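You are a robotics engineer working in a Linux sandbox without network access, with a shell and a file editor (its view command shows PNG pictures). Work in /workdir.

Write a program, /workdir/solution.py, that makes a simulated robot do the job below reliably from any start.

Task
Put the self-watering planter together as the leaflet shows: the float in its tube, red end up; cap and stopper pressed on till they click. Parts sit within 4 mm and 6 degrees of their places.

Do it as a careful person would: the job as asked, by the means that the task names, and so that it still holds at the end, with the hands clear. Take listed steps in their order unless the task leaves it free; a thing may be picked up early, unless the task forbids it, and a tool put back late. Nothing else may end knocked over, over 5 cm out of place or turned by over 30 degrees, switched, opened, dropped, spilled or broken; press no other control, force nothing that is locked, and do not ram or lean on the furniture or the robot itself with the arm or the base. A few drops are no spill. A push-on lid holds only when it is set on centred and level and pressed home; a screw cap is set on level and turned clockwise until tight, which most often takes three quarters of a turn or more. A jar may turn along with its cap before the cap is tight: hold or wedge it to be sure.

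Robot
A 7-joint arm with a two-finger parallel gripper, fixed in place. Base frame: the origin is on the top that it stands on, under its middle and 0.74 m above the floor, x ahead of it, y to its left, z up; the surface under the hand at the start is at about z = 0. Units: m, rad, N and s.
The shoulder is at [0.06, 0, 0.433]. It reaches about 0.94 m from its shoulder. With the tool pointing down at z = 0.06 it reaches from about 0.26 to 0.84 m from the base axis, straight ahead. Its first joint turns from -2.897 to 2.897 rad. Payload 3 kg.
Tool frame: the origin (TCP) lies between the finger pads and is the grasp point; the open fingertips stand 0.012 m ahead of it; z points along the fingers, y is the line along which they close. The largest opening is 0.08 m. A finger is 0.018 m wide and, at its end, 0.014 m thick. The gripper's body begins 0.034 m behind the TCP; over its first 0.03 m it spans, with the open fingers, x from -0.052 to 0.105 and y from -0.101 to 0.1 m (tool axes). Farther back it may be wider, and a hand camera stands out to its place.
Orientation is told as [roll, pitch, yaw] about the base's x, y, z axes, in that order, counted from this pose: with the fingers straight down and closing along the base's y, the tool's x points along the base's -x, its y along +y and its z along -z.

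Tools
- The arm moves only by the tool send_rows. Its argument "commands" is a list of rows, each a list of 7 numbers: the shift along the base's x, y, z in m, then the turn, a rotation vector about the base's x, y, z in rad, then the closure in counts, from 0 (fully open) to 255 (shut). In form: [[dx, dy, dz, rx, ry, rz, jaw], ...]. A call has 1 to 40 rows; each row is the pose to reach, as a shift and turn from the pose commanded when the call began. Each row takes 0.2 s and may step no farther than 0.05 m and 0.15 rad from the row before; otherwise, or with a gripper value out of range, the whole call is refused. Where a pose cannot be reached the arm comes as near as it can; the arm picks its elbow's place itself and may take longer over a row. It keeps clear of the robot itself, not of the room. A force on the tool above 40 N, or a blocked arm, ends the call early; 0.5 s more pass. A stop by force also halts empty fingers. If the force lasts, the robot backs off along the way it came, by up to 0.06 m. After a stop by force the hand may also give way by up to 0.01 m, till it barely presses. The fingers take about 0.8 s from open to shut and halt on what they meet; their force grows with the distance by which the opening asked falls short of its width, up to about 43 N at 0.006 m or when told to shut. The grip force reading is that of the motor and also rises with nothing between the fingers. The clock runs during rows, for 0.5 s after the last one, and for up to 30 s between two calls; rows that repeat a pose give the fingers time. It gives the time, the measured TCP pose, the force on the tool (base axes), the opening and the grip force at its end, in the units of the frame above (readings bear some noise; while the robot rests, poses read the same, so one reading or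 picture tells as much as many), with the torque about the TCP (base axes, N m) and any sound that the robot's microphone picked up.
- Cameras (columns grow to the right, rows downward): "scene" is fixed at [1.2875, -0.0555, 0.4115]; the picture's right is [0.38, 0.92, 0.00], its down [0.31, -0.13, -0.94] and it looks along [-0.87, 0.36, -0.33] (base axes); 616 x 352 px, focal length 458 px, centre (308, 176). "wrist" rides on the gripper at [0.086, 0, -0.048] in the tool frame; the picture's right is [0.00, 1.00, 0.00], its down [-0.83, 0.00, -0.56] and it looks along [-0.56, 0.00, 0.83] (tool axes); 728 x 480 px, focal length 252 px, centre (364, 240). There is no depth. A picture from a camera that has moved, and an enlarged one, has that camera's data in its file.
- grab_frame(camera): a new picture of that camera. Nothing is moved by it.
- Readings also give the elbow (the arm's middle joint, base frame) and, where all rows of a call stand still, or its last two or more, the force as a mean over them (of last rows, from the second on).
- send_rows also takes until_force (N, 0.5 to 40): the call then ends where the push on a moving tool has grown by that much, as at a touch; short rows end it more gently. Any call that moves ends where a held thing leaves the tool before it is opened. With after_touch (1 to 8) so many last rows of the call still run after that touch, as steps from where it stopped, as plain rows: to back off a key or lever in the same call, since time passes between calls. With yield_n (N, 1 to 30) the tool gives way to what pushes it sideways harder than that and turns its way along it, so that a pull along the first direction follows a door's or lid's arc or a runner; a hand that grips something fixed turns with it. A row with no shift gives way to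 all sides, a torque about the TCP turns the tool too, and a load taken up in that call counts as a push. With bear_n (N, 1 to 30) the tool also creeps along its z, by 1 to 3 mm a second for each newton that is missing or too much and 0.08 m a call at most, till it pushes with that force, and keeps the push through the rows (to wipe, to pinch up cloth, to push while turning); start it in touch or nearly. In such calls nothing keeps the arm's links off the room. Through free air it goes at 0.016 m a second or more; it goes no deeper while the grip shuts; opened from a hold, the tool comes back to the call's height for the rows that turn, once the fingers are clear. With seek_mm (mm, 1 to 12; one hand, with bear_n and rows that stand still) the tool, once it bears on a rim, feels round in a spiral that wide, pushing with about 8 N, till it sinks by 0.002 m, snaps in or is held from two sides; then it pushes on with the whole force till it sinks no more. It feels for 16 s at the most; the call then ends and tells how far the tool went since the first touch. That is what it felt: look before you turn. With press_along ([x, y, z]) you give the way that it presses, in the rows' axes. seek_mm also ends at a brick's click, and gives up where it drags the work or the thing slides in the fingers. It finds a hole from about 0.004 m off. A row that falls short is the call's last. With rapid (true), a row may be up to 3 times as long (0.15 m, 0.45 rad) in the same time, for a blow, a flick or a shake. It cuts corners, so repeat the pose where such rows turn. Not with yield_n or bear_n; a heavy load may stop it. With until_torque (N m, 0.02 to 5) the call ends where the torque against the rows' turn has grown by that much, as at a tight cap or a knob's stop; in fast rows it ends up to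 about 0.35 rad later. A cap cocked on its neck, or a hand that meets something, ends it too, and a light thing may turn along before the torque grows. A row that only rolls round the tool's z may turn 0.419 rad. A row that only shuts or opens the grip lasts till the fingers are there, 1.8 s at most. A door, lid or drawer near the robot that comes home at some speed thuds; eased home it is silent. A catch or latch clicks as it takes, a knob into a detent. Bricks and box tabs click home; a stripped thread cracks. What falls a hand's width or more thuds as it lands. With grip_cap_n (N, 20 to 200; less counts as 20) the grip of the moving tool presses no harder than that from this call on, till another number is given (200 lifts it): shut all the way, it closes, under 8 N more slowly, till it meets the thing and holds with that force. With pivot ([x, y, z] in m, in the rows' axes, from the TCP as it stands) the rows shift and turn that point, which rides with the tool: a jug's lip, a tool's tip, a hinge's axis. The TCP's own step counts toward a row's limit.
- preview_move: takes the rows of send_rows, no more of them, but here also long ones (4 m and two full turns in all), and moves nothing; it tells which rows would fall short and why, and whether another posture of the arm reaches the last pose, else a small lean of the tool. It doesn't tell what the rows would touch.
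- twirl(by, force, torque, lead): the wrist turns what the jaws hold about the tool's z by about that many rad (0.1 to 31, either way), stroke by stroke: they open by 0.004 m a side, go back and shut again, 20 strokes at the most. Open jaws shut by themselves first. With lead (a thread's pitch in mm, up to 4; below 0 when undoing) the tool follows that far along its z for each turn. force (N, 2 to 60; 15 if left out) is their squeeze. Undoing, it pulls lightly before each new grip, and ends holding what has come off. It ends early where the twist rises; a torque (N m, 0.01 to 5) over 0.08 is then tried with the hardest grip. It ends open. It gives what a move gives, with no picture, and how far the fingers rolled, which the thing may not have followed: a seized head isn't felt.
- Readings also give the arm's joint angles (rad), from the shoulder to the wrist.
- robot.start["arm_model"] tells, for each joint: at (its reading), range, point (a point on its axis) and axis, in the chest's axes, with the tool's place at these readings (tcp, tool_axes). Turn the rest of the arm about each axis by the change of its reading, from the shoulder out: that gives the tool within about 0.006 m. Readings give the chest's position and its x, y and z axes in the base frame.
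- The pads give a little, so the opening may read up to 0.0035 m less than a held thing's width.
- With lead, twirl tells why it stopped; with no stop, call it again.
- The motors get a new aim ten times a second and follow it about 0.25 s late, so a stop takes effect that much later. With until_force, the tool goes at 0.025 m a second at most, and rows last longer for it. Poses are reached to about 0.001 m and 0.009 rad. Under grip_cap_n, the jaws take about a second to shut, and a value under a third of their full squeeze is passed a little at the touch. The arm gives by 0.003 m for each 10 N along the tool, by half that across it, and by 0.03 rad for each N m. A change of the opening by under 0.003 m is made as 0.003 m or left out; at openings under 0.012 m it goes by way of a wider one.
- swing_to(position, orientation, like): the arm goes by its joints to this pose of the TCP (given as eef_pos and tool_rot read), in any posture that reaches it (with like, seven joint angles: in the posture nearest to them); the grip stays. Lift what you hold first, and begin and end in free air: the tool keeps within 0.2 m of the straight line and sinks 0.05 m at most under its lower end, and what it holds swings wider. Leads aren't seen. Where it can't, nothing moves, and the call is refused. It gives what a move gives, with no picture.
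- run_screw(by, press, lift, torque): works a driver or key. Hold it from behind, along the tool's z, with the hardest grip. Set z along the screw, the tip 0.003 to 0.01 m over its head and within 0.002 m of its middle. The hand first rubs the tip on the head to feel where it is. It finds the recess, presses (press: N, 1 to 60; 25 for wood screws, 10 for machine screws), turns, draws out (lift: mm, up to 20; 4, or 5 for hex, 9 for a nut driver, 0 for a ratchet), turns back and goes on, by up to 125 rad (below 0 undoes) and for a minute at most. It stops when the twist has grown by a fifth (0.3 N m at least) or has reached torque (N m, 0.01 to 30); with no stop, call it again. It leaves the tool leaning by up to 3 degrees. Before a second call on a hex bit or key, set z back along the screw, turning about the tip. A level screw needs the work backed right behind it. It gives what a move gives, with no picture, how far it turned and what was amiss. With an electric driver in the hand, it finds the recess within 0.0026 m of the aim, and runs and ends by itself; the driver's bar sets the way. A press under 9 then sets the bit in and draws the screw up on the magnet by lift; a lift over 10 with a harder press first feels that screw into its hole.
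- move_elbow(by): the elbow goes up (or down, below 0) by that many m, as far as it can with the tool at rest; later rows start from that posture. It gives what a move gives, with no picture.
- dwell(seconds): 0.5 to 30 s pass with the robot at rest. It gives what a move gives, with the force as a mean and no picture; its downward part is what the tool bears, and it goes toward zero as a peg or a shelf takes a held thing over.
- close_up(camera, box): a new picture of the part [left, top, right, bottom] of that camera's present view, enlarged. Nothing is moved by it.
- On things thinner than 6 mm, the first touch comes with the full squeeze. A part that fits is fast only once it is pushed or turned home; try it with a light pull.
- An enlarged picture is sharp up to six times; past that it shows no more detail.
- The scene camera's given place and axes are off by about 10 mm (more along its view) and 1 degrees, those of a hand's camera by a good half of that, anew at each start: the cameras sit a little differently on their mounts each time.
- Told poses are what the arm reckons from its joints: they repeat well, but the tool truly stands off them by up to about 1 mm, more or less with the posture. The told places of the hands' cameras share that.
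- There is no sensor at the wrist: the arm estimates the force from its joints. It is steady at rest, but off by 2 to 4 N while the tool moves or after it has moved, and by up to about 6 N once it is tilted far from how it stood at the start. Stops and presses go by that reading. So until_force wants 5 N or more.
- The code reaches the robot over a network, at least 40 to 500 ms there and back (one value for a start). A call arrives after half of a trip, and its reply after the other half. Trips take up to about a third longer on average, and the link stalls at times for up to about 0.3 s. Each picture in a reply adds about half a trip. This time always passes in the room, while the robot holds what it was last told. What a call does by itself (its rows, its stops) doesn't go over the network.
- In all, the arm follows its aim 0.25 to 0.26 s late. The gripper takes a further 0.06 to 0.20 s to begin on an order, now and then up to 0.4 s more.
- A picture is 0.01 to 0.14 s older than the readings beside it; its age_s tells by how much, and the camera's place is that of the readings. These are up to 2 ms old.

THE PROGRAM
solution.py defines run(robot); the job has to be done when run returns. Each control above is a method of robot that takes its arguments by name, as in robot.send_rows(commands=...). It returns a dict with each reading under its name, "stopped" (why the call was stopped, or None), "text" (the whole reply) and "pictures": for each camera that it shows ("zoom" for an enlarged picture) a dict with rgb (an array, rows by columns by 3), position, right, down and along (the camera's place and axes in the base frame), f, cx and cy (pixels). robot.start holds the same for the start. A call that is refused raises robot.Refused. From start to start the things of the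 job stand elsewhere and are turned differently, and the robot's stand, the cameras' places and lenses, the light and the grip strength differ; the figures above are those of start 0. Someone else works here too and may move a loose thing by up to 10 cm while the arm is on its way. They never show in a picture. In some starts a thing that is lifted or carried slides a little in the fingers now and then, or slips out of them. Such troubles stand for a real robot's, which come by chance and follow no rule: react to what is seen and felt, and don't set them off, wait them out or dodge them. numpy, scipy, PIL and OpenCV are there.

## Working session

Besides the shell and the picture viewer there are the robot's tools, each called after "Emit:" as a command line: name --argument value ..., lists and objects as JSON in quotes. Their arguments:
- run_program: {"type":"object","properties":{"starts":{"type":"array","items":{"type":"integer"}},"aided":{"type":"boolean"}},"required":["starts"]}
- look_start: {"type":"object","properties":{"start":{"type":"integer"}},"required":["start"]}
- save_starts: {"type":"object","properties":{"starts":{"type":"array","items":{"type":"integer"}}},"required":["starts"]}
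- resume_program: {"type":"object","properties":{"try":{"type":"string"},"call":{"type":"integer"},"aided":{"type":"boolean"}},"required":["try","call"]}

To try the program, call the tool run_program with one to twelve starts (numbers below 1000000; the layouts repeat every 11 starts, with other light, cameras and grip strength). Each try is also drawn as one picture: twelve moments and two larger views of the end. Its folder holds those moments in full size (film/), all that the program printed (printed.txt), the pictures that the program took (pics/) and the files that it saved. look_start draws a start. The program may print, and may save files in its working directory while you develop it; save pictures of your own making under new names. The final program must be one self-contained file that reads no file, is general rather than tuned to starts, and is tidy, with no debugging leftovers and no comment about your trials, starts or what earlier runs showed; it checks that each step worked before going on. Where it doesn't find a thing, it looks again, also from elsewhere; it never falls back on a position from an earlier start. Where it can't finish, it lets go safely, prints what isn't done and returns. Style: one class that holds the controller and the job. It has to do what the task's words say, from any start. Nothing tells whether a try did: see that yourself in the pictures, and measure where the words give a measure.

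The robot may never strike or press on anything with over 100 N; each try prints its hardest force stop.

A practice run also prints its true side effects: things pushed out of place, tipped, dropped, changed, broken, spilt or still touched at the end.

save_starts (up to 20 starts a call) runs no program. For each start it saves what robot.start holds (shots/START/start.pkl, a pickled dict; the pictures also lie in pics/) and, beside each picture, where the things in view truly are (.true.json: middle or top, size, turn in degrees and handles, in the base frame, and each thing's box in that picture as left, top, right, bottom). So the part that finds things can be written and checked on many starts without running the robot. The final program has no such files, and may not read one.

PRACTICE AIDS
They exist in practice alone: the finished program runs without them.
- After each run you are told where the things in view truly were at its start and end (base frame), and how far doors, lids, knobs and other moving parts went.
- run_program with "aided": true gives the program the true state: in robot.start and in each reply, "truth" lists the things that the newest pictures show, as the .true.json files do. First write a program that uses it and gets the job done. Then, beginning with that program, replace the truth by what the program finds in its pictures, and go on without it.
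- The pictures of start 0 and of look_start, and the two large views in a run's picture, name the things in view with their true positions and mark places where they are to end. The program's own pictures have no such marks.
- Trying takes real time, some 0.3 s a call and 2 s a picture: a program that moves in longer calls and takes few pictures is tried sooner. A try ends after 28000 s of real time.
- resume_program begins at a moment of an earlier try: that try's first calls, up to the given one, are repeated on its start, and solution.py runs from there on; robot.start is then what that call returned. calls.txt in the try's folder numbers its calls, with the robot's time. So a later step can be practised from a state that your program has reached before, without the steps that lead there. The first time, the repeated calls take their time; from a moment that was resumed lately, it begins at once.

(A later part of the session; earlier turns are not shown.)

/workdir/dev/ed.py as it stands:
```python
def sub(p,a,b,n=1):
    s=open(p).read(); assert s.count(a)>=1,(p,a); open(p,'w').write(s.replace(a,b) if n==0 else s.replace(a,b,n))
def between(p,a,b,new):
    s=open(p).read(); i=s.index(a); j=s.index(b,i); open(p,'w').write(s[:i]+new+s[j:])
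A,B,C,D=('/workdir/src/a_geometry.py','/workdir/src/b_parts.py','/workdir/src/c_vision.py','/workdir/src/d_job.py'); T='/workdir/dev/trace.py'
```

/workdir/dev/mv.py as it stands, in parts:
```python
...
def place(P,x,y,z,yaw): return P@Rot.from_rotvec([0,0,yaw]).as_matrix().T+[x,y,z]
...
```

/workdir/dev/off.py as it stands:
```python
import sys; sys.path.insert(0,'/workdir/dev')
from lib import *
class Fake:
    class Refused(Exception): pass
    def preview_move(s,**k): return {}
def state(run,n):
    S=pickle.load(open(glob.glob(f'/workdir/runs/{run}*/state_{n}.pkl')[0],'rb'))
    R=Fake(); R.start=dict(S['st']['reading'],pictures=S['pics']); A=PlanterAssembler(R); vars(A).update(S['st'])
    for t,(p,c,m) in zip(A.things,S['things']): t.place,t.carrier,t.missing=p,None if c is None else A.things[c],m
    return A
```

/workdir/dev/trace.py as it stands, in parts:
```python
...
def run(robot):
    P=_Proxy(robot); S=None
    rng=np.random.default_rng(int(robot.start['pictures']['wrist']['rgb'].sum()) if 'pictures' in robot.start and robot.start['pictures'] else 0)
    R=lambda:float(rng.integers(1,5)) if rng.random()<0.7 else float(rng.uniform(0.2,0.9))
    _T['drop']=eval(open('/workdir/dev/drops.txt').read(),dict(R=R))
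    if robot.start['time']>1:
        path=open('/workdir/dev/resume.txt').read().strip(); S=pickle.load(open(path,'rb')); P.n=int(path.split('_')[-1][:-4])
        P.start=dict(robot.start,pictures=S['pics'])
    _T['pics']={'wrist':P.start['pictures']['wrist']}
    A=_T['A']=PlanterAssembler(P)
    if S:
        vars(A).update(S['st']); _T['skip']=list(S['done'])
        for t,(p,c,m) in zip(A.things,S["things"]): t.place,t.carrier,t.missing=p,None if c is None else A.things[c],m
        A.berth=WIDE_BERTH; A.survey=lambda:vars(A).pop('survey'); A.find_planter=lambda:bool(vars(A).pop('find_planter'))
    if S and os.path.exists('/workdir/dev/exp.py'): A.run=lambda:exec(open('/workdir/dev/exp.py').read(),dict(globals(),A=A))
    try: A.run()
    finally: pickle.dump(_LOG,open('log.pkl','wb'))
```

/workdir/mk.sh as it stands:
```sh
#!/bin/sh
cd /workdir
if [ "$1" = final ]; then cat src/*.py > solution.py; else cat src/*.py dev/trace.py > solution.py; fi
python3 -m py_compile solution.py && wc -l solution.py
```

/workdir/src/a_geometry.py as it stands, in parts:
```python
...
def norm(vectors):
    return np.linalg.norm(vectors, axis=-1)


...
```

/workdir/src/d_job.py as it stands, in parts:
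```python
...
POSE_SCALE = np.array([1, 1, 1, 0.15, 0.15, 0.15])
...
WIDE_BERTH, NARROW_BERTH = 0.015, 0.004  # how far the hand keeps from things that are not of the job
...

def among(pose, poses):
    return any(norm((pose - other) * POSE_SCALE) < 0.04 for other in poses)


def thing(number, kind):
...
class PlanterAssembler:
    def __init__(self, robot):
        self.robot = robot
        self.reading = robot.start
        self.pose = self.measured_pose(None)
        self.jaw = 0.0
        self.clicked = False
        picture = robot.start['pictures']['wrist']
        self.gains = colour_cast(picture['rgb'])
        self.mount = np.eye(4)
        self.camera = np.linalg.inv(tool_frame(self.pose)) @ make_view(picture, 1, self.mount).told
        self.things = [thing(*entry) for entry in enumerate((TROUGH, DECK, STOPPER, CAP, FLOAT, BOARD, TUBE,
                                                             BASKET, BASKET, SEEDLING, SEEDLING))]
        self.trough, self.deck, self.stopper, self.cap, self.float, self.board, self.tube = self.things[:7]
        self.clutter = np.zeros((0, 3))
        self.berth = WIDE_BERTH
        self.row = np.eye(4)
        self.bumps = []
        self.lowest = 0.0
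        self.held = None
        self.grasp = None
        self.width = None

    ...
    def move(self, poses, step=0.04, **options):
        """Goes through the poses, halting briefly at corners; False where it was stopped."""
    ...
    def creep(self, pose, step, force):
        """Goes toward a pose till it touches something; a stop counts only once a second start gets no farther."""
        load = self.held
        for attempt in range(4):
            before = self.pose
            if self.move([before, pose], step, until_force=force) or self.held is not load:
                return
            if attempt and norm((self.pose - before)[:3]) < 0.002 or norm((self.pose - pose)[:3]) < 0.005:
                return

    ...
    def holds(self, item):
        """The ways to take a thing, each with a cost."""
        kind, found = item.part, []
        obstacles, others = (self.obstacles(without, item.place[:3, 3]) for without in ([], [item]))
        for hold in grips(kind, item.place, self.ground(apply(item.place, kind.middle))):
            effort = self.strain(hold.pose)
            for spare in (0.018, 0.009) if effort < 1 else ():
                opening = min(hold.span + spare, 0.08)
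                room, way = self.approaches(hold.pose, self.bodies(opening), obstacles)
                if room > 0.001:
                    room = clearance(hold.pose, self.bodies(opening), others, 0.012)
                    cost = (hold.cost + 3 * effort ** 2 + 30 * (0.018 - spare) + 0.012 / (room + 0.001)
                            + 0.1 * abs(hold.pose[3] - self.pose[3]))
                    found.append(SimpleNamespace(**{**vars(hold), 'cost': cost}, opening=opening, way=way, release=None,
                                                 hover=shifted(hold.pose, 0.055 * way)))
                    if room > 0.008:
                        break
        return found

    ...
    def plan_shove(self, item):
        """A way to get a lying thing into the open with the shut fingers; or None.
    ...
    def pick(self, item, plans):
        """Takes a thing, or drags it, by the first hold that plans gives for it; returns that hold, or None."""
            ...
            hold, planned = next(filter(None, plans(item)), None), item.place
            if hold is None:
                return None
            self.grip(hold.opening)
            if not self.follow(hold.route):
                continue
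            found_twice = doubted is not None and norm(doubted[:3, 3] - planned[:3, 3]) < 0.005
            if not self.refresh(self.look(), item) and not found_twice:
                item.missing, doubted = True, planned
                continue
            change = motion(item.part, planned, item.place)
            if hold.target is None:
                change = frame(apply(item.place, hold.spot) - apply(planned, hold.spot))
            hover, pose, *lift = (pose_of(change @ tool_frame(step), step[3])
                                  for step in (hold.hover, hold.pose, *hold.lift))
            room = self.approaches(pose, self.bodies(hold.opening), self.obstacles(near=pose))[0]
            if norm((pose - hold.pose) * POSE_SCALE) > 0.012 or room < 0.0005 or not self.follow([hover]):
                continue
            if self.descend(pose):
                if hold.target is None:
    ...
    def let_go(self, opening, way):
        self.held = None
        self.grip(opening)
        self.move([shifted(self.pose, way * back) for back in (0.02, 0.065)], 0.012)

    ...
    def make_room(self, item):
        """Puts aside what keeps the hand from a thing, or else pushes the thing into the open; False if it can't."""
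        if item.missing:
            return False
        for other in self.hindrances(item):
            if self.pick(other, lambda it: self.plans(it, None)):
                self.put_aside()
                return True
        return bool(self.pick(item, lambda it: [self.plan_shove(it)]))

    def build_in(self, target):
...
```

```bash
cd /workdir && grep -v "      off" runs/055_start232/trace.txt | grep -v "^plan #.*None" | cut -c1-200 | grep -v "^   #" | sed -n '/STEP.*seedling/,$p' | head -60
```

```text
STEP #210 seedling
plan #211 22.4s ('seedling', (array([0.674, 0.315, 0.069, 0.779, 0.   , 0.   ]), np.float64(0.054), array([0., 0., 1.]), np.float64(14.41)))
refresh #214 0.3s (True, 'seedling@[0.673 0.315 0.056] err[-1.9 -0.2  0.2] dyaw-0.4 tilt0.0/0')
between_fingers #217 0.1s (np.True_, 'seedling@[0.673 0.315 0.056] err[-1.9 -0.2  0.2] dyaw-0.4 tilt0.0/0')
pick #219 24.3s (True, 'seedling', '')
low_way #219 0.7s [[0.67, 0.32, 0.11, 0.78], [0.48, 0.29, 0.11, 0.8]]
DROP seedling 1
insert #222 2.4s (False, 'seedling')
find_planter #225 0.7s (True, 'trough@[0.311 0.267 0.035] err[-1.3 -0.5  0. ] dyaw-0.1 tilt0.0/0')
locate 3 3 0.76 [0.656 0.313 0.056] 0
find #238 6.5s (True, 'seedling@[0.656 0.313 0.056] err[-0.5  0.   0.2] dyaw0.1 tilt0.0/0')
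plan #239 26.3s ('seedling', (array([0.656, 0.313, 0.069, 2.48 , 0.   , 0.   ]), np.float64(0.054), array([0., 0., 1.]), np.float64(10.95)))
refresh #242 0.3s (True, 'seedling@[0.655 0.313 0.056] err[-0.8 -0.2  0.3] dyaw-1.0 tilt0.0/0')
between_fingers #245 0.1s (np.True_, 'seedling@[0.655 0.313 0.056] err[-0.8 -0.2  0.3] dyaw-1.0 tilt0.0/0')
pick #247 34.8s (True, 'seedling', '')
low_way #247 0.7s [[0.65, 0.21, 0.11, 2.46], [0.37, 0.17, 0.11, 2.46]]
insert #250 2.6s (False, 'seedling')
find_planter #253 0.7s (True, 'trough@[0.311 0.267 0.035] err[-1.5 -1.1  0. ] dyaw-0.1 tilt0.0/0')
locate 3 2 0.71 [0.388 0.194 0.047] 0
find #266 6.9s (True, 'seedling@[0.388 0.194 0.047] err[-0.6  0.4  0.2] dyaw-0.4 tilt0.0/0')
plan #267 2.7s ('seedling', (array([0.388, 0.194, 0.06 , 1.563, 0.   , 0.   ]), np.float64(0.054), array([0., 0., 1.]), np.float64(10.84)))
refresh #270 0.2s (True, 'seedling@[0.388 0.194 0.047] err[-1.1  0.4  0.3] dyaw-0.9 tilt0.0/0')
between_fingers #273 0.1s (np.True_, 'seedling@[0.388 0.194 0.047] err[-1.1  0.4  0.3] dyaw-0.9 tilt0.0/0')
pick #275 13.5s (True, 'seedling', '')
low_way #275 0.1s []
DROP seedling 6
insert #278 1.9s (False, 'seedling')
find_planter #281 0.6s (True, 'trough@[0.311 0.267 0.035] err[-1.2 -0.6  0. ] dyaw-0.1 tilt0.0/0')
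locate 3 1 0.44 [0.325 0.191 0.017] 87
locate 3 2 0.61 [0.325 0.192 0.018] 84
find #300 11.5s (True, 'seedling@[0.325 0.192 0.018] err[-0.5  0.5 -2.4] dyaw0.7 tilt84.4/84')
pick #300 25.3s (False, 'seedling', '')
refresh #303 0.3s (True, 'seedling@[0.325 0.191 0.018] err[-0.9  0.1 -2.4] dyaw1.7 tilt84.4/84')
plan #304 6.8s ('seedling', (array([0.735, 0.315, 0.067, 3.129, 0.66 , 0.   ]), np.float64(0.055), array([-0.613,  0.007,  0.79 ]), np.float64(10.17)))
refresh #308 0.2s (True, 'seedling@[0.738 0.316 0.056] err[-0.2  0.5  0.2] dyaw-0.0 tilt0.0/0')
between_fingers #311 0.1s (np.True_, 'seedling@[0.738 0.316 0.056] err[-0.2  0.5  0.2] dyaw-0.0 tilt0.0/0')
pick #314 8.2s (True, 'seedling', '')
find_planter #317 0.7s (True, 'trough@[0.311 0.267 0.035] err[-1.  -0.9  0. ] dyaw-0.1 tilt0.0/0')
locate 3 2 0.64 [0.684 0.347 0.027] 86
find #327 5.6s (True, 'seedling@[0.684 0.347 0.027] err[-1.4  0.9 -2.3] dyaw4.2 tilt85.7/84')
plan #328 2.3s ('seedling', (array([ 0.702,  0.351,  0.028,  0.217, -0.495, -0.   ]), np.float64(0.053), array([0., 0., 1.]), np.float64(4.57)))
refresh #331 0.2s (True, 'seedling@[0.688 0.348 0.027] err[ 3.5  2.4 -2.3] dyaw0.2 tilt85.7/84')
between_fingers #334 0.1s (np.True_, 'seedling@[0.688 0.348 0.027] err[ 3.5  2.4 -2.3] dyaw0.2 tilt85.7/84')
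pick #336 13.5s (True, 'seedling', 'aside')
low_way #336 0.5s [[0.71, 0.2, 0.07, 0.15], [0.51, -0.06, 0.07, 0.13]]
sight_load #339 0.4s ('seedling@[0.511 0.089 0.085] err[-0.5 -1.2 -0.6] dyaw-0.2 tilt1.9/5', np.float64(0.57))
low_way #339 0.3s [[0.51, 0.09, 0.06, 0.14], [0.51, 0.09, 0.06, 0.6]]
sight_load #342 0.4s ('seedling@[0.511 0.09  0.083] err[-0.  -0.7 -0.4] dyaw-0.3 tilt0.2/6', np.float64(0.6))
lower #344 0.0s (True, 'seedling', array([-0.6, -0.2,  4.9]), 4, array([ 0.61,  1.04, -0.02]))
insert #346 3.6s (True, 'seedling')
locate 3 1 0.79 [0.504 0.092 0.046] 1
find #356 5.8s (True, 'seedling@[0.504 0.092 0.046] err[-0.9  0.  -0.8] dyaw0.0 tilt0.6/0')
plan #357 6.1s ('seedling', (array([ 0.504,  0.094,  0.057,  1.443,  0.653, -0.01 ]), np.float64(0.055), array([0.068, 0.604, 0.794]), np.float64(8.52)))
refresh #360 0.3s (True, 'seedling@[0.504 0.091 0.046] err[-0.9 -0.9 -0.8] dyaw0.1 tilt0.6/0')
between_fingers #363 0.1s (np.True_, 'seedling@[0.504 0.091 0.046] err[-0.9 -0.9 -0.8] dyaw0.1 tilt0.6/0')
pick #365 13.8s (True, 'seedling', '')
low_way #365 0.6s [[0.5, 0.04, 0.1, 1.45], [0.41, 0.16, 0.1, 2.07]]
sight_load #368 0.4s ('seedling@[0.367 0.269 0.148] err[-0.9 -1.1  0.5] dyaw-0.0 tilt0.3/1', np.float64(0.7))
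sight_planter #368 0.1s (np.True_, 'deck@[0.312 0.267 0.071] err[ 0.1 -0.6  0.5] dyaw-0.4 tilt0.0/0')
lower #370 0.0s (True, 'seedling', array([-0. ,  0.4,  4.6]), 4, array([ 2.37,  0.66, -0.  ]))
```

```bash
cd /workdir && grep -v "      off" runs/059_start230/trace.txt | sed -n '/^find #539/,/^find #592/p' | cut -c1-230
```

```text
find #539 6.3s (True, 'seedling@[0.528 0.09  0.047] err[0.5 1.4 0.2] dyaw0.2 tilt0.0/0')
plan #540 11.0s ('seedling', (array([0.525, 0.091, 0.056, 2.883, 0.8  , 0.   ]), np.float64(0.055), array([-0.693,  0.184,  0.697]), np.float64(3.95)))
   #541 t1407 send_ [0.528 0.092 0.202] [ 2.1 -0.  -0. ] gap 0.055 G0 F [0.1, 0.3, -0.2] q [ 0.6  0.2 -0.4  2.5  0.2  0.4 -2.1]    
   #542 t1413 send_ [0.487 0.101 0.094] [2.88 0.8  0.  ] gap 0.055 G0 F [-0.2, -2.3, -0.3] q [ 0.5  0.5 -0.1  2.5 -2.5  0.7 -0.1]    
refresh #543 0.2s (True, 'seedling@[0.528 0.092 0.047] err[1.2 2.5 0.2] dyaw0.2 tilt0.0/0')
   #544 t1414 send_ [0.488 0.102 0.094] [ 2.88  0.8  -0.  ] gap 0.055 G0 F [-0.2, -1.4, -0.5] q [ 0.5  0.5 -0.1  2.5 -2.5  0.6 -0.1]    
   #545 t1418 send_ [0.526 0.092 0.055] [2.89 0.8  0.  ] gap 0.055 G0 F [0.8, -1.0, 0.8] q [ 0.4  0.7 -0.1  2.3 -2.5  0.6 -0. ] 7   
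between_fingers #546 0.1s (np.True_, 'seedling@[0.528 0.092 0.047] err[1.2 2.5 0.2] dyaw0.2 tilt0.0/0')
   #547 t1420 send_ [0.526 0.092 0.055] [2.89 0.8  0.  ] gap 0.0349 G32 F [0.7, -0.9, 0.7] q [ 0.4  0.7 -0.1  2.3 -2.5  0.6 -0. ]    
   #548 t1422 send_ [0.526 0.092 0.096] [2.88 0.8  0.  ] gap 0.0229 G0 F [1.9, -0.7, -0.2] q [ 0.4  0.6 -0.2  2.4 -2.5  0.6 -0.1]   row 5: the held thing left the tool 
   #549 t1424 send_ [0.526 0.092 0.096] [2.88 0.8  0.  ] gap 0.0439 G0 F [1.8, -0.7, 0.0] q [ 0.4  0.6 -0.2  2.4 -2.5  0.6 -0.1]    
pick #549 19.5s (True, 'seedling', '')
   #551 t1426 send_ [0.535 0.    0.26 ] [2.68 0.8  0.  ] gap 0.0439 G0 F [0.7, -1.2, -0.8] q [ 0.4  0.1 -0.4  2.6 -2.2  0.4 -0.6]    
   #552 t1430 swing [ 0.48  -0.     0.333] [ 0. -0. -0.] gap 0.0439 G0 F [1.3, 2.1, 0.7] q [ 0.  -0.2 -0.   2.6 -0.   0.8  0. ]    
   #554 t1434 send_ [0.49  0.265 0.242] [-0.   0.4 -0. ] gap 0.0439 G0 F [0.8, 1.5, 1.4] q [0.3 0.3 0.2 2.1 0.1 1.1 0.4]    
   #557 t1438 send_ [0.49  0.264 0.332] [-0.   0.4 -0. ] gap 0.0439 G0 F [1.3, 2.0, 0.9] q [0.2 0.2 0.2 2.  0.1 1.3 0.4]    
find_planter #558 2.1s (True, 'trough@[0.428 0.263 0.035] err[0.4 0.5 0. ] dyaw1.1 tilt0.0/0')
   #559 t1440 send_ [0.49  0.264 0.332] [-0.    0.4   0.01] gap 0.08 G0 F [1.2, 1.8, 1.4] q [0.2 0.2 0.2 2.1 0.2 1.3 0.4]    
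   #561 t1444 send_ [0.59  0.091 0.222] [-0.   0.4 -0. ] gap 0.08 G0 F [1.6, 0.2, 0.9] q [0.1 0.5 0.1 1.9 0.  1.1 0.1]    
   #564 t1450 send_ [0.519 0.087 0.174] [ 0.    0.   -0.01] gap 0.08 G0 F [-0.6, 1.8, 1.7] q [ 0.1  0.3  0.1  2.5 -0.1  0.4  0.2]    
   #567 t1456 send_ [0.518 0.089 0.173] [2.1 0.  0. ] gap 0.08 G0 F [0.3, 0.5, 1.6] q [-0.3  0.3  0.4  2.5 -0.4  0.4 -1.6]    
locate 3 3 0.63 [0.517 0.087 0.02 ] 84
find #568 6.2s (True, 'seedling@[0.517 0.087 0.02 ] err[-0.   0.9  0.3] dyaw28.7 tilt83.6/84')
plan #569 1.5s ('seedling', (array([ 0.511,  0.083,  0.024,  0.591, -0.459,  0.   ]), np.float64(0.055), array([0., 0., 1.]), np.float64(2.03)))
   #570 t1472 send_ [0.518 0.089 0.173] [2.1 0.  0. ] gap 0.055 G0 F [0.3, 0.5, 1.6] q [-0.3  0.3  0.4  2.5 -0.4  0.4 -1.6]    
   #571 t1477 send_ [0.51  0.083 0.079] [ 0.59 -0.46  0.  ] gap 0.055 G0 F [-1.5, 0.8, -0.9] q [-0.6  0.9  0.7  2.6  0.4 -0.5 -1.1]    
refresh #572 0.2s (True, 'seedling@[0.517 0.087 0.02 ] err[0.3 0.9 0.3] dyaw27.7 tilt83.6/84')
   #573 t1479 send_ [0.511 0.082 0.079] [ 0.57 -0.46  0.  ] gap 0.055 G0 F [-1.0, 0.9, -1.2] q [-0.6  0.9  0.7  2.6  0.4 -0.6 -1.1]    
   #574 t1482 send_ [0.511 0.083 0.049] [ 0.57 -0.46  0.  ] gap 0.055 G0 F [-0.5, 1.5, 1.1] q [-0.4  0.9  0.4  2.5  0.1 -0.6 -0.8] 7   
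   #575 t1483 send_ [0.512 0.083 0.043] [ 0.57 -0.46  0.  ] gap 0.055 G0 F [-1.6, 1.9, 0.7] q [-0.4  0.9  0.4  2.5  0.1 -0.6 -0.8] 7   
   #576 t1485 send_ [0.511 0.083 0.038] [ 0.57 -0.45  0.01] gap 0.055 G0 F [-0.7, 1.9, 0.1] q [-0.4  0.9  0.5  2.5  0.1 -0.6 -0.8] 7   
   #577 t1486 send_ [0.512 0.083 0.034] [ 0.57 -0.45  0.01] gap 0.055 G0 F [-0.5, 2.1, 0.3] q [-0.4  0.9  0.4  2.5  0.  -0.6 -0.8] 7   
   #578 t1487 send_ [0.512 0.083 0.034] [ 0.57 -0.45  0.01] gap 0.055 G0 F [-0.6, 2.1, 0.2] q [-0.4  0.9  0.4  2.5  0.  -0.6 -0.8]    
   #579 t1490 send_ [0.511 0.083 0.099] [ 0.57 -0.45  0.01] gap 0.055 G0 F [-1.2, 1.9, 0.4] q [-0.4  0.7  0.5  2.6  0.  -0.5 -0.7]    
   #580 t1491 send_ [0.511 0.083 0.099] [ 0.57 -0.45  0.01] gap 0.08 G0 F [-1.3, 1.8, 0.4] q [-0.4  0.7  0.5  2.6  0.  -0.5 -0.7]    
   #582 t1494 send_ [0.519 0.    0.26 ] [ 0.39 -0.45  0.01] gap 0.08 G0 F [-2.1, 1.2, -0.3] q [-1.6  0.2  1.4  2.8 -0.2 -0.  -0.4]    
   #583 t1497 swing [0.48  0.    0.333] [ 0.  0. -0.] gap 0.08 G0 F [1.2, 1.5, -0.7] q [-0.  -0.2  0.   2.6 -0.   0.8  0. ]    
   #585 t1500 send_ [0.579 0.087 0.223] [0.  0.4 0. ] gap 0.08 G0 F [1.8, 2.0, 1.2] q [0.1 0.4 0.1 2.  0.  1.1 0.1]    
   #588 t1505 send_ [0.517 0.086 0.173] [-0. -0. -0.] gap 0.08 G0 F [0.4, 0.6, 1.3] q [ 0.1  0.3  0.1  2.5 -0.1  0.3  0.2]    
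   #591 t1512 send_ [0.519 0.087 0.173] [2.1  0.   0.01] gap 0.08 G0 F [0.4, 1.1, 0.0] q [-0.3  0.3  0.4  2.5 -0.4  0.4 -1.6]    
locate 3 5 0.63 [0.517 0.087 0.02 ] 84
find #592 5.9s (True, 'seedling@[0.517 0.087 0.02 ] err[-0.   0.9  0.3] dyaw28.8 tilt83.6/84')
```

```bash
cd /workdir && cat src/b_parts.py
```

```text
# ---------------------------------------------------------------- the parts
# A part's own frame has its origin under the middle of its foot.

BASKET_HOLES = (0.056, -0.056)
GAUGE_HOLE = 0.108
RACK = box((-0.113, -0.01), (-0.065, -0.025), (0.009, 0.035))
TUBE_SOCKET = np.array([-0.09, -0.045, 0.009])


def shape(name, solids, holes=(), symmetry=0.0, sunk=False):
    """How a part looks: convex solids with their colours, and the rims of holes through the first of them.

    symmetry is the turn about z after which it looks the same (0: round); walls hide the near edges of a sunk one.
    """
    (first, colour), height = solids[0], max(solid[:, 2].max() for solid, _ in solids)
    return SimpleNamespace(name=name, solids=solids, holes=holes, symmetry=symmetry, sunk=sunk, colour=colour,
                           core=(first.min(0) + first.max(0)) / 2, size=np.ptp(first, axis=0), middle=height / 2 * UP)


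def part(looks, skin, seated=None, sure=0.7, stances=(), low_level=None):
    """A part: how it looks, loose and seated, points on its skin, and the support that makes a find of it sure.

    stances are the hand's (cost, lean, level of the fingertips over the foot) in taking it.
    At low_level it can be taken as well when it lies.
    """
    low, high = skin.min(0), skin.max(0)
    shares = [(1, 1, 1)] if looks.symmetry else [(1, 0.38, 1), (0.75, 0.75, 1), (0.38, 1, 1)]
    bounds = np.array([[low + high, (high - low) * share] for share in shares]) / 2
    return SimpleNamespace(**vars(looks), skin=skin, bounds=bounds, seated=seated or looks, sure=sure,
                           stances=stances, low_level=low_level)


def gentle(level):
    leans = (0.0, -0.12, 0.12, -0.22, 0.22, -0.32, 0.32, -0.42, 0.42, 0.55, -0.5, 0.68)
    return [(0.15 * rank, lean, level) for rank, lean in enumerate(leans)]


def make_parts():
    walls = box_skin(box((-0.135, 0.135), (-0.05, 0.05), (0.02, 0.07)), 0.004)
    walls = np.vstack([walls[(abs(walls[:, :2]) > [0.134, 0.049]).any(1)], walls * [0.963, 0.9, 1]])
    walls = walls[(abs(walls[:, :2]) > [0.129, 0.044]).any(1) & (walls[:, 2] > 0.03)]
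    trough = part(shape('trough', [(np.vstack([rounded_rectangle(0.264, 0.097, 0.011, 0.001),
                                               rounded_rectangle(0.2698, 0.098, 0.011, 0.0685),
                                               rounded_rectangle(0.267, 0.095, 0.01, 0.07)]), 'teal')],
                        symmetry=np.pi), walls, sure=0.6)

    board_top = box_skin(box((-0.135, 0.135), (-0.08, 0.08), (0.009, 0.009)), 0.008)
    board = part(shape('board', [(np.vstack([rounded_rectangle(0.27, 0.16, 0.001, z) for z in (0, 0.009)]), 'wood')],
                       symmetry=np.pi),
                 np.vstack([board_top, box_skin(RACK)]), sure=0.5)

    plate = [(np.vstack([rounded_rectangle(0.2553, 0.0853, 0.007, z) for z in (0, 0.005)]), 'clay'),
             (lathe((0.0152, 0.005), (0.0152, 0.024)), 'clay')]
    bores = list(zip((*BASKET_HOLES, GAUGE_HOLE), (0.025, 0.025, 0.0123)))
    holes = [(ring(radius, 0, x), ring(radius, 0.005, x)) for x, radius in bores]
    top = box_skin(box((-0.128, 0.128), (-0.043, 0.043), (0.005, 0.005)))
    for x, radius in bores:
        top = top[norm(top[:, :2] - [x, 0]) > radius]
    deck = part(shape('deck', plate, holes, 2 * np.pi),
                np.vstack([top, round_skin((0.0152, 0.005), (0.0152, 0.024), (0.011, 0.024))]),
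                shape('deck', plate, holes, 2 * np.pi, sunk=True), sure=0.72, stances=gentle(0.0075))

    head = (lathe((0.0143, 0.009), (0.0153, 0.01), (0.0153, 0.0228), (0.0141, 0.024)), 'blue')
    stopper = part(shape('stopper', [head, (lathe((0.0096, 0), (0.0096, 0.009)), 'blue')]),
                   round_skin((0.0096, 0), (0.0153, 0.009), (0.0153, 0.024), (0, 0.024)), shape('stopper', [head]),
                   sure=0.7, stances=gentle(0.0105))

    collar = lathe((0.0155, 0.0535), (0.0155, 0.0585))
    tube = part(shape('tube', [(lathe((0.009, 0), (0.01125, 0.0025), (0.01125, 0.104)), 'glass'), (collar, 'grey')]),
                np.vstack([round_skin((0.01125, 0), (0.01125, 0.104)), ring(0.0155, 0.056)]),
                shape('tube', [(collar, 'smoke'), (lathe((0.01125, 0.0585), (0.01125, 0.104)), 'clear')]),
                sure=0.66, stances=gentle(0.079), low_level=0.012)

    knob = (lathe((0.005, 0.0685), (0.006, 0.0695), (0.006, 0.086), (0.0045, 0.088)), 'red')
    float_ = part(shape('float', [knob, (lathe((0.002, 0.036), (0.002, 0.0685)), 'red'),
                                  (lathe((0.007, 0), (0.007, 0.035)), 'clear')]),
                  round_skin((0.007, 0), (0.007, 0.036), (0.002, 0.038), (0.002, 0.066), (0.006, 0.0685),
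                             (0.006, 0.088), (0, 0.088)),
                  shape('float', [(knob[0], 'pink')]), sure=0.5, stances=gentle(0.072),
                  low_level=0.006)

    cap = part(shape('cap', [(lathe((0.015, 0), (0.015, 0.013), (0.014, 0.014)), 'green')]),
               round_skin((0.015, 0), (0.015, 0.014), (0, 0.014)), sure=0.7, stances=gentle(0.003))

    rim = (lathe((0.029, 0.035), (0.029, 0.046)), 'black')
    basket = part(shape('basket', [rim, (lathe((0.0188, 0), (0.0223, 0.035)), 'black')]),
                  round_skin((0.0188, 0), (0.0223, 0.035), (0.029, 0.035), (0.029, 0.046), (0.021, 0.046)),
                  shape('basket', [rim]), sure=0.72, stances=gentle(0.038), low_level=0.01)

    leaves = [(np.reshape(rim_mm, (-1, 3)) / 1000, 'green') for rim_mm in (
        (-0.5, 0, 79, 5.5, 1, 81.5, 11.5, 5.5, 87, 11.5, 11.5, 91, 7.5, 20, 93.5,
         0, 33, 94.5, -5, 23, 94, -10.5, 12.5, 93, -11, 5.5, 87.5, -6.5, 1.5, 83),
        (0, -1.5, 79, -7, -2.5, 81.5, -11, -8, 85.5, -10.5, -14.5, 89, -5.5, -23.5, 90,
         0, -33.5, 91, 5.5, -24, 90, 10, -16.5, 89, 12, -9, 85.5, 9, -3.5, 80.5))]
    leaf = np.vstack([ring(share, 0, count=20) * [0.013, 0.018, 0] + [0, 0.018, 0] for share in (1, 0.5)])
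    leaf[:, 2] = np.interp(leaf[:, 1], (0, 0.006, 0.0125, 0.036), (0.077, 0.0855, 0.09, 0.093))
    crown = ((0.0186, 0.042), (0.0182, 0.051), (0.0165, 0.053))
    plug = round_skin((0.0144, 0), *crown, (0.002, 0.053), (0.002, 0.078))
    under_leaves = ((0, 0.8, 0.041), (0.15, 0.87, 0.041), (0.3, 0.73, 0.041), (1, 0.66, 0.043), (9, 0.0, 0.0485))
    seedling = part(shape('seedling', [(lathe((0.0134, 0), (0.0144, 0.001), *crown), 'soil')] + leaves, symmetry=np.pi),
                    np.vstack([plug, leaf, leaf * [1, -1, 1]]),
                    shape('seedling', [(lathe(*crown), 'soil')] + leaves, symmetry=np.pi),
                    sure=0.55, stances=under_leaves, low_level=0.015)
    return trough, board, deck, stopper, tube, float_, cap, basket, seedling


TROUGH, BOARD, DECK, STOPPER, TUBE, FLOAT, CAP, BASKET, SEEDLING = make_parts()
CAP_MOUTH = shape('mouth', [(ring(0.0113, 0), 'grey')])
PAD_CORNER = np.array([0.009, 0.049, 0.01])
OPEN_PADS = shape('pads', [((PAD_CORNER - [[0, 0, 0], [0, 0.007, 0], [0, 0.007, 0.015], [0, 0, 0.015]]) * [1, side, 1],
                            'rubber') for side in (-1, 1)])


def turned_like(place, model):
    """An oblong part's place, turned end for end if it then lies more like the model."""
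    return place @ upright(0, 0, 0, np.pi * (place[:3, 0] @ model[:3, 0] < 0))


def motion(kind, before, after):
    """The least motion that takes a part from one place to another, as far as its looks tell."""
    flips = (0, np.pi) if kind.symmetry == np.pi else (0,)
    return max((after @ upright(0, 0, 0, flip) @ np.linalg.inv(before) for flip in flips), key=np.trace)


def grounded(kind, axes):
    """A part on the ground, turned so, with its middle over the origin."""
    return frame(np.r_[-(axes @ kind.skin.mean(0))[:2], -(kind.skin @ axes[2]).min()], axes)


def laid(kind, angle):
    return grounded(kind, turn([0, angle, 0]))


def on_side(kind, side=1):
    return min((laid(kind, side * angle) for angle in np.arange(1.2, 1.9, 0.02)),
               key=lambda place: apply(place, kind.skin.mean(0))[2])


def standing(looks):
    """The ways in which a part may stand, as far as its first solid tells them apart."""
    oblong = looks.size[0] > 1.2 * looks.size[1]
    return [upright(0, 0, 0, yaw) for yaw in (np.arange(24) * np.pi / 24 if oblong else [0])]


def fallen(kind):
    """The other ways in which a part may come to lie, by their kind: on its side and upside down."""
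    if kind is DECK:
        return []
    side = on_side(kind)
    sides = [[upright(0, 0, 0, yaw) @ side for yaw in half + np.arange(12) * np.pi / 12] for half in (0, np.pi)]
    return sides + [[laid(kind, np.pi)]] * (kind in (STOPPER, BASKET))


def girth(kind, level):
    """How wide a part is for pads whose tips are at that level over its foot."""
    return 2 * norm(kind.skin[abs(kind.skin[:, 2] - level - 0.009) < 0.009, :2]).max()


def canonical(kind, place):
    """The same place of a round part, turned about its own axis so that its x points up as far as it can."""
    return place if kind.symmetry else place @ upright(0, 0, 0, np.arctan2(place[2, 1], place[2, 0]))


def grips_across(kind, place):
    """(cost, tool frame, the part's frame, width) of the ways to take a part by its sides."""
    spins, stances = [(0, spin) for spin in np.arange(48) * np.pi / 24], kind.stances
    erect = not (kind.symmetry or 0.3 < tilt(place) < 2.8)
    if tilt(place) > 0.3:
        levels = enumerate(filter(None, (kind.stances[0][2], kind.low_level)))
        stances = [(0.6 * abs(lean) + rank, lean, level)
                   for rank, level in levels for lean in np.arange(-3.1, 3.15, 0.1)]
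        if tilt(place) < 2.8:
            spins = [(5 * abs(roll), np.arctan2(place[2, 1], place[2, 0]) + side + roll)
                     for side in (0, np.pi) for roll in (0, 0.3, -0.3)]
    for (cost, lean, level), (extra, spin) in itertools.product(stances, spins):
        height = level + max(0.012 * np.cos(lean) + 0.009 * abs(np.sin(lean)), 0.006)
        spun = place @ upright(0, 0, 0, spin)
        tool = spun @ tool_frame(np.array([0.003 * (kind is SEEDLING) * np.sin(lean), 0, height, 0, lean, 0]))
        yield cost + extra, tool, spun if erect else canonical(kind, place), girth(kind, level)


def grips_along(kind, place):
    """The same for taking a short part that lies on its side by its ends."""
    radius, length = kind.skin.max(0)[[0, 2]]
    spun = canonical(kind, place)
    for side, lean in itertools.product((1, -1), np.arange(-0.3, 0.8, 0.15)) if length < 0.05 else ():
        above = frame((radius / 2, 0, length / 2), np.array([[0, 0, 1], [-side, 0, 0], [0, -side, 0]]))
        yield 3 + abs(lean), spun @ above @ tool_frame(np.array([0, 0, 0, 0, lean, 0])), spun, length


def grips(kind, place, ground):
    """The ways to have a part between the pads. A lying one may be met askew: the closing pads then square it."""
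    lying = 1.1 < tilt(place) < 2.0
    for cost, tool, held, width in [*grips_across(kind, place), *(grips_along(kind, place) if lying else ())]:
        rise = max(0, ground + 0.002 - apply(tool, corners(finger_boxes(width + 0.009)[:2]))[:, 2].min())
        if tool[2, 2] > -0.6 or rise > abs(tool[2, :3]) @ [0.009, 0, 0.012] - 0.003:
            continue
        tool[:3, 3] += rise * (UP - tool[2, 1] * tool[:3, 1]) / (1 - tool[2, 1] ** 2)
        for skew in (0, 0.2, -0.2, 0.4, -0.4) if lying and (abs(tool[2, 1]) < 0.1 or cost >= 3) else (0,):
            pose = pose_of(frame(tool[:3, 3], turn(skew * UP) @ tool[:3, :3]))
            yield SimpleNamespace(cost=cost + 15 * skew ** 2, pose=pose, grasp=np.linalg.inv(tool) @ held, width=width,
                                  span=width / np.cos(skew) + 0.021 * abs(np.tan(skew)))


def shoving(kind, place, way, ground, angles):
    """The pose in which the shut hand, turned by these angles, stands just behind a thing to push it that way."""
    skin, tips = apply(place, kind.skin), apply(tool_frame(np.r_[0, 0, 0, angles]), corners(finger_boxes(0)[:4]))
    middle, height = skin.mean(0), ground + 0.0025 - tips[:, 2].min()
    lane = (skin - middle)[abs((skin - middle) @ np.cross(UP, way)) < 0.025]
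    tips = tips[tips[:, 2] + height < max(skin[:, 2].max(), ground + 0.015)]
    foot = tips[tips[:, 2] + height < ground + 0.012].mean(0)
    back = ((tips - foot) @ way).max() - (lane @ way).min() + 0.006
    return np.r_[(middle - foot - back * way)[:2], height, angles]


def rolling(kind, place, way, back, angles):
    """The same for fingertips that stand just over the thing, that far behind its ridge, to roll it along."""
    body = apply(place, kind.solids[0][0])
    tips = apply(tool_frame(np.r_[0, 0, 0, angles]), corners(finger_boxes(0)[:2]))
    foot = tips[tips[:, 2] < tips[:, 2].min() + 0.002].mean(0)
    return np.r_[(body.mean(0) - foot - back * way)[:2], body[:, 2].max() + 0.003 - tips[:, 2].min(), angles]


FINGERTIPS = np.vstack([np.linspace(*edge, 40) for block in finger_boxes(0.08)[:2]
                        for edge in itertools.combinations(corners(block[None]), 2) if np.equal(*edge).sum() == 2])


def hooked(x, y, *angles):
    """The pose in which the open hand, turned by these angles, dips one fingertip into a hole of the lying deck."""
    points = apply(tool_frame(np.r_[0, 0, 0, angles]), FINGERTIPS)
    low = points[:, 2].min()
    dipped = points[points[:, 2] < low + 0.004, :2]
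    return np.r_[[x, y] - (dipped.min(0) + dipped.max(0)) / 2, 0.0012 - low, angles]


def climbs(pose, way):
    """Whether the dipped fingertip leads that way with an edge so shallow that it would climb out of the hole."""
    points = apply(tool_frame(pose), FINGERTIPS)
    upper, lower = ((points[points[:, 2] < level] @ way).max() for level in (0.005, 0.003))
    return upper - lower > 0.002


def towed(place, hole, to):
    """Where the lying deck trails to when its hole at that x is dragged a short way, to a point."""
    shift = np.r_[to - apply(place, [hole, 0, 0])[:2], 0]
    swing = hole * (place[:3, 1] @ shift) / (0.07 ** 2 + hole ** 2)
    return frame(shift) @ place @ upright(hole, 0, 0, swing) @ frame((-hole, 0, 0))
```

```bash
cd /workdir && cat > /tmp/e.py <<'EOF'
exec(open('dev/ed.py').read())
sub(D, """def among(pose, poses):
    return any(norm((pose - other) * POSE_SCALE) < 0.04 for other in poses)
""", """def among(pose, poses):
    \"\"\"How many of the poses are much like this one.\"\"\"
    return sum(norm((pose - other) * POSE_SCALE) < 0.04 for other in poses)
""")
sub(D, """        self.bumps = []
""", """        self.bumps = []
        self.fumbles = []
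""")
sub(D, """        for attempt in range(4):
            before = self.pose
            if self.move([before, pose], step, until_force=force) or self.held is not load:""",
"""        for attempt in range(8):
            before = self.pose
            if self.move([before, pose], step, until_force=force + 2 * (attempt > 1)) or self.held is not load:""")
sub(D, """                            + 0.1 * abs(hold.pose[3] - self.pose[3]))""",
"""                            + 0.1 * abs(hold.pose[3] - self.pose[3]) + 1.5 * among(hold.pose, self.fumbles))""")
sub(D, """            item.missing, doubted = True, planned
            self.let_go(hold.opening, hold.way)
""", """            item.missing, doubted = True, planned
            self.fumbles.append(pose)
            self.let_go(hold.opening, hold.way)
""")
sub(D, """        return bool(self.pick(item, lambda it: [self.plan_shove(it)]))
""", """        stuck = item.place[:3, 3]
        return bool(self.pick(item, lambda it: [self.plan_shove(it)] if norm(it.place[:3, 3] - stuck) < 0.02 else []))
""")
sub(T, "A.berth=WIDE_BERTH;", "A.berth=WIDE_BERTH; A.fumbles=getattr(A,'fumbles',[]);")
EOF
python3 /tmp/e.py && awk 'length>120 {print FILENAME": "FNR}' src/*.py; ./mk.sh;  realpath runs/055_start233/state_606.pkl > dev/resume.txt; grep -n "def state" -A16 dev/off.py
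```

```text
2244 solution.py
6:def state(run,n):
7-    S=pickle.load(open(glob.glob(f'/workdir/runs/{run}*/state_{n}.pkl')[0],'rb'))
8-    R=Fake(); R.start=dict(S['st']['reading'],pictures=S['pics']); A=PlanterAssembler(R); vars(A).update(S['st'])
9-    for t,(p,c,m) in zip(A.things,S['things']): t.place,t.carrier,t.missing=p,None if c is None else A.things[c],m
10-    return A
```

Emit:
resume_program --try "055_start233" --call 606 --aided true

```text
start 233: the program ran to its end; ended at 2010 s after 255 calls; force stops 0; side effects: none; picture: runs/060_start233/film.png
truly, at the start (base frame, m): planter trough middle [0.423, 0.297, 0.035], turned -3.0 degrees; planter deck middle [0.12, 0.291, 0.012], turned -18.0 degrees; gauge tube middle [0.645, 0.235, 0.061], turned 0.0 degrees; gauge float middle [0.705, 0.235, 0.053], turned 0.0 degrees; net basket middle [0.635, 0.315, 0.032], turned 0.0 degrees; seedling plug middle [0.775, 0.315, 0.056], turned 0.0 degrees; net basket middle [0.707, 0.315, 0.032], turned 0.0 degrees; seedling plug middle [0.838, 0.315, 0.056], turned 0.0 degrees; filler stopper middle [0.835, 0.235, 0.021], turned 0.0 degrees; gauge cap middle [0.77, 0.235, 0.016], turned 0.0 degrees; seedling board middle [0.735, 0.28, 0.018], turned 0.0 degrees
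truly, at the end (base frame, m): planter trough middle [0.423, 0.297, 0.035], turned -3.0 degrees; planter deck middle [0.424, 0.298, 0.07], turned -3.0 degrees; gauge tube middle [0.532, 0.292, 0.062], turned -3.0 degrees; gauge float middle [0.532, 0.293, 0.058], turned -5.0 degrees; net basket middle [0.481, 0.295, 0.051], turned -1.0 degrees; seedling plug middle [0.367, 0.303, 0.079], turned 177.0 degrees; net basket middle [0.367, 0.302, 0.051], turned 2.0 degrees; seedling plug middle [0.483, 0.295, 0.079], turned -3.0 degrees; gauge cap middle [0.532, 0.292, 0.111], turned -10.0 degrees; yellow t-shirt middle [0.525, 0.508, 0.032], its own corners (two of the hem, then the upper outer ends) [[0.531, 0.429, 0.001], [0.522, 0.501, 0.001], [0.624, 0.557, 0.001], [0.449, 0.453, 0.001]], the middle of its top edge [0.548, 0.592, 0.005], 20% lying open; seedling board middle [0.735, 0.28, 0.018], turned 0.0 degrees; planter leaflet middle [0.165, 0.531, 0.133], turned 6.0 degrees
```

```bash
cd /workdir && for r in 233 234; do echo == $r; cat runs/055_start$r/printed.txt | head -5; grep -v "      off" runs/055_start$r/trace.txt | grep -v "^plan #.*None" | cut -c1-200 | grep -v "^   #" | sed -n '/STEP.*stopper/,/STEP.*tube/p' | head -40; done; grep -v "      off" runs/060_start233/trace.txt | grep -v "^plan #.*None" | cut -c1-170 | grep -v "^   #" | grep "^pick\|^plan_sh\|STEP\|^insp\|^find "
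```

```text
== 233
FAIL stopper
FAIL seedling
STEP #75 stopper
plan #76 3.9s ('stopper', (array([ 0.834,  0.236,  0.034,  1.178, -0.42 ,  0.   ]), np.float64(0.049), array([0., 0., 1.]), np.float64(6.07)))
refresh #79 0.2s (True, 'stopper@[0.836 0.236 0.021] err[1.  0.6 0. ] tilt0.0/0')
between_fingers #82 0.1s (np.True_, 'stopper@[0.836 0.236 0.021] err[1.  0.6 0. ] tilt0.0/0')
pick #84 5.6s (True, 'stopper', '')
low_way #84 0.6s [[0.84, 0.14, 0.08, 1.18], [0.42, 0.2, 0.08, 1.25]]
DROP stopper 2
insert #87 1.6s (False, 'stopper')
find_planter #90 0.6s (True, 'trough@[0.422 0.298 0.035] err[-0.8  1.   0. ] dyaw-0.0 tilt0.0/0')
locate 3 4 0.85 [0.911 0.156 0.012] 180
find #101 5.1s (True, 'stopper@[0.911 0.156 0.012] err[-0.6  1.3  0. ] tilt180.0/180')
pick #101 6.6s (False, 'stopper', '')
refresh #105 0.2s (True, 'stopper@[0.912 0.156 0.012] err[-0.2  1.4  0. ] tilt180.0/180')
pick #105 1.4s (False, 'stopper', '')
plan_shove #105 3.8s None
pick #105 3.8s (False, 'stopper', '')
STEP #105 tube
== 234
FAIL stopper
STEP #48 stopper
plan #49 4.4s ('stopper', (array([ 0.834,  0.236,  0.034,  1.178, -0.42 ,  0.   ]), np.float64(0.049), array([0., 0., 1.]), np.float64(5.98)))
refresh #52 0.2s (True, 'stopper@[0.835 0.236 0.021] err[ 0.4  1.5 -0. ] tilt0.0/0')
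between_fingers #55 0.1s (np.True_, 'stopper@[0.835 0.236 0.021] err[ 0.4  1.5 -0. ] tilt0.0/0')
pick #57 6.2s (True, 'stopper', '')
low_way #57 0.6s [[0.84, 0.14, 0.07, 1.18], [0.43, 0.19, 0.07, 0.98]]
DROP stopper 1
insert #60 1.5s (False, 'stopper')
find_planter #63 0.7s (True, 'trough@[0.426 0.295 0.035] err[-1.1  0.6  0. ] dyaw-0.1 tilt0.0/0')
locate 3 1 0.0 [0.835 0.236 0.021] 0
find #92 9.2s (False, 'stopper@[0.835 0.137 0.061] err[512.1 -72.   46. ] tilt0.2/94')
pick #92 9.2s (False, 'stopper', '')
locate 3 1 0.0 [0.835 0.236 0.021] 0
find #121 9.4s (False, 'stopper@[0.835 0.137 0.061] err[512.1 -72.   46. ] tilt0.2/94')
pick #121 9.4s (False, 'stopper', '')
STEP #121 tube
STEP #606 seedling
pick #608 1.7s (False, 'seedling', '')
pick #614 1.4s (False, 'seedling', '')
plan_shove #615 3.9s (array([ 0.637,  0.476,  0.059,  2.618,  0.   , -0.3  ]), array([-0.023, -0.032, -0.007,  0.   ,  0.   ,  0.   ]))
pick #624 4.2s (True, 'seedling', 'drag')
find #634 5.6s (True, 'seedling@[0.617 0.448 0.021] err[-0.7  0.6  2. ] dyaw-5.4 tilt83.5/84')
pick #634 6.9s (False, 'seedling', '')
plan_shove #635 3.1s (array([ 0.639,  0.475,  0.058, -0.785,  0.   ,  0.3  ]), array([-0.023, -0.033, -0.007,  0.   ,  0.   ,  0.   ]))
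pick #643 3.3s (True, 'seedling', 'drag')
find #653 6.0s (True, 'seedling@[0.617 0.448 0.021] err[-0.5  0.6  1.9] dyaw-3.8 tilt83.6/84')
pick #653 7.5s (False, 'seedling', '')
plan_shove #654 3.5s (array([ 0.64 ,  0.475,  0.058, -0.785,  0.   ,  0.3  ]), array([-0.023, -0.032, -0.007,  0.   ,  0.   ,  0.   ]))
pick #663 3.8s (True, 'seedling', 'drag')
find #673 6.0s (True, 'seedling@[0.617 0.447 0.018] err[-1.2  0.1 -0.6] dyaw-36.1 tilt92.8/84')
pick #673 7.6s (False, 'seedling', '')
plan_shove #674 3.2s (array([ 0.637,  0.476,  0.056,  2.618,  0.   , -0.3  ]), array([-0.024, -0.032, -0.007,  0.   ,  0.   ,  0.   ]))
pick #682 3.5s (True, 'seedling', 'drag')
find #692 6.3s (True, 'seedling@[0.6   0.427 0.021] err[-0.6  0.7  1.2] dyaw14.2 tilt84.3/84')
pick #692 7.8s (False, 'seedling', '')
plan_shove #693 0.9s (array([ 0.643,  0.481,  0.018,  3.927,  0.   , -0.3  ]), array([-0.044, -0.062,  0.   ,  0.   ,  0.   ,  0.   ]))
pick #702 1.2s (True, 'seedling', 'drag')
find #712 5.6s (True, 'seedling@[0.545 0.393 0.02 ] err[-0.2  1.2  1.2] dyaw4.6 tilt83.0/84')
pick #721 18.4s (True, 'seedling', 'aside')
find #738 6.2s (True, 'seedling@[0.519 0.093 0.02 ] err[-0.8  0.7  0.9] dyaw4.2 tilt83.0/84')
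find #766 5.8s (True, 'seedling@[0.519 0.093 0.02 ] err[-0.9  0.6  0.9] dyaw4.2 tilt83.0/84')
find #794 6.2s (True, 'seedling@[0.519 0.093 0.02 ] err[-0.9  0.8  0.9] dyaw4.4 tilt83.0/84')
pick #802 53.9s (True, 'seedling', 'aside')
find #819 5.4s (True, 'seedling@[0.525 0.087 0.047] err[0.5 0.5 0.3] dyaw-0.4 tilt0.0/0')
pick #828 18.6s (True, 'seedling', '')
inspect #844 0.1s (True, 'seedling@[0.367 0.303 0.079] err[ 0.6 -0.2  0.2] dyaw-0.0 tilt0.0/0', array([ 0.3,  2.2, -0.2]))
inspect #847 0.1s (True, 'seedling@[0.483 0.294 0.079] err[-0.1  0.3  0.2] dyaw-0.3 tilt0.0/0', array([ 4. ,  0.8, -0.1]))
inspect #856 0.1s (True, 'seedling@[0.483 0.295 0.079] err[0.1 0.5 0.4] dyaw-0.6 tilt0.0/0', array([4.2, 1.9, 0. ]))
inspect #859 0.1s (True, 'seedling@[0.367 0.304 0.079] err[-0.2  1.1  0.1] dyaw0.2 tilt0.0/0', array([ 0.4,  3.4, -0.2]))
```

```bash
cd /workdir && cat dev/t40.py; cd dev; for r in 046 047 055 057 058 060; do python3 t40.py $r; done 2>&1 | cut -c1-260 | head -70
```

```text
from lib import *
for run in sys.argv[1:]:
  for d in sorted(glob.glob(f'/workdir/runs/{run}*')):
    L=pickle.load(open(d+'/log.pkl','rb')); T=L[-1]['truth']
    if run==sys.argv[1] and d.endswith('25'): print(T[0])
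    tr=[t for t in T if t['name']=='planter trough'][0]; P=upright(*tr['centre'][:2],0,np.radians(tr['yaw'])); s=d[-8:]
    for t in T:
        k=NAMES.get(t['name'])
        if k in (DECK,STOPPER,TUBE,FLOAT,CAP,BASKET,SEEDLING):
            c=local(P,t['centre']); x={'tube':.108,'float':.108,'cap':.108,'deck':0,'stopper':0}.get(k.name,.056*np.sign(c[0]))
            s+=' %s %.1f'%(k.name[:3],norm(c[:2]-[x,0])*1e3)+('/%s'%t['tilt'] if t['tilt'] else '')
    print(s)
start211 dec 1.4 tub 1.8 flo 2.5 bas 2.3 see 1.5 bas 1.9 see 2.1 sto 1.4 cap 1.8
start212 dec 1.4 tub 2.7 flo 3.4 bas 2.2 see 2.9 bas 1.4 see 0.9 sto 1.4 cap 2.7
start213 dec 1.0 tub 1.6 flo 2.6 bas 1.9 see 0.7 bas 2.0 see 0.7 sto 1.0 cap 1.6
start214 dec 1.0 tub 2.4 flo 2.5 bas 1.1 see 1.1 bas 0.1 see 2.1 sto 1.0 cap 2.4
start215 dec 1.4 tub 1.1 flo 2.0 bas 1.1 see 1.1 bas 0.7 see 2.1 sto 1.4 cap 1.1
start216 dec 1.0 tub 134.9 flo 194.9 bas 186.3 see 321.6 bas 255.2 see 383.6 sto 1.0 cap 259.8
start217 dec 1.4 tub 2.1 flo 1.4 bas 0.9 see 0.6 bas 0.5 see 0.5 sto 1.4 cap 2.1
start218 dec 2.2 tub 4.5 flo 4.3 bas 2.7 see 3.4 bas 1.7 see 1.9 sto 2.2 cap 4.5
start219 dec 1.0 tub 2.4 flo 2.0 bas 1.2 see 2.0 bas 0.2 see 1.2 sto 1.0 cap 2.4
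start220 dec 0.0 tub 1.3 flo 2.7 bas 1.4 see 2.0 bas 1.0 see 1.4 sto 0.0 cap 1.3
start221 dec 1.0 tub 2.3 flo 2.3 bas 1.0 see 310.4 bas 243.4 see 372.9 sto 1.0 cap 2.3
start216 dec 1.4 tub 1.0 flo 2.5 bas 2.4 see 2.0 bas 1.7 see 0.7 sto 1.4 cap 1.0
start221 dec 1.0 tub 2.0 flo 2.0 bas 1.0 see 1.4 bas 1.0 see 1.0 sto 1.0 cap 2.0
start222 dec 1.4 tub 2.2 flo 3.2 bas 2.1 see 2.3 bas 0.1 see 1.1 sto 1.4 cap 2.2
start223 dec 1.0 tub 2.3 flo 3.6 bas 2.2 see 2.3 bas 0.2 see 0.9 sto 1.0 cap 2.3
start224 dec 1.0 tub 0.6 flo 1.1 bas 0.7 see 0.7 bas 0.7 see 1.1 sto 1.0 cap 0.6
{'name': 'planter trough', 'centre': [0.408, 0.297, 0.035], 'size': [0.27, 0.1, 0.07], 'yaw': 3.0, 'tilt': 0, 'foot_top_z': [0.0, 0.07]}
start225 dec 1.0 tub 1.2 flo 2.6 bas 0.1 see 0.1 bas 1.3 see 1.4 sto 1.0 cap 1.2
start226 dec 1.0 tub 1.2 flo 1.6 bas 2.1 see 1.2 bas 0.3 see 735.9/84 sto 1.0 cap 1.2
start227 dec 1.4 tub 0.4 flo 1.0 bas 1.5 see 3.4 bas 0.8 see 0.8 sto 1.4 cap 0.4
start228 dec 1.0 tub 1.5 flo 1.7 bas 1.5 see 1.5 bas 2.6 see 1.6 sto 1.0 cap 1.5
start229 dec 1.0 tub 2.2 flo 2.0 bas 0.6 see 2.0 bas 0.5 see 0.5 sto 1.0 cap 2.2
start230 dec 1.4 tub 2.8 flo 2.0 bas 1.9 see 157.6/84 bas 1.4 see 0.9 sto 1.4 cap 2.8
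start231 dec 1.0 tub 1.1 flo 1.3 bas 1.0 see 96.5/84 bas 2.2 see 2.2 sto 1.0 cap 1.1
start232 dec 0.0 tub 1.5 flo 2.3 bas 1.4 see 88.6/84 bas 0.0 see 1.0 sto 0.0 cap 1.5
start233 dec 1.4 tub 2.0 flo 1.9 bas 1.3 see 206.7/84 bas 2.3 see 1.1 sto 509.2/180 cap 2.0
start234 dec 1.0 tub 1.5 flo 1.5 bas 2.1 see 0.9 bas 1.1 see 0.2 sto 134.3/94 cap 1.5
start235 dec 1.0 tub 1.1 flo 2.1 bas 0.7 see 0.7 bas 0.7 see 1.9 sto 1.0 cap 1.1
start231 dec 1.0 tub 1.1 flo 1.3 bas 1.0 see 1.4 bas 2.2 see 2.0 sto 1.0 cap 1.1
start232 dec 0.0 tub 1.5 flo 2.3 bas 1.0 see 1.0 bas 0.0 see 1.4 sto 0.0 cap 1.5
start233 dec 1.4 tub 1.3 flo 2.0 bas 2.3 see 3.1 bas 2.1 see 4.2 sto 509.2/180 cap 1.3
```

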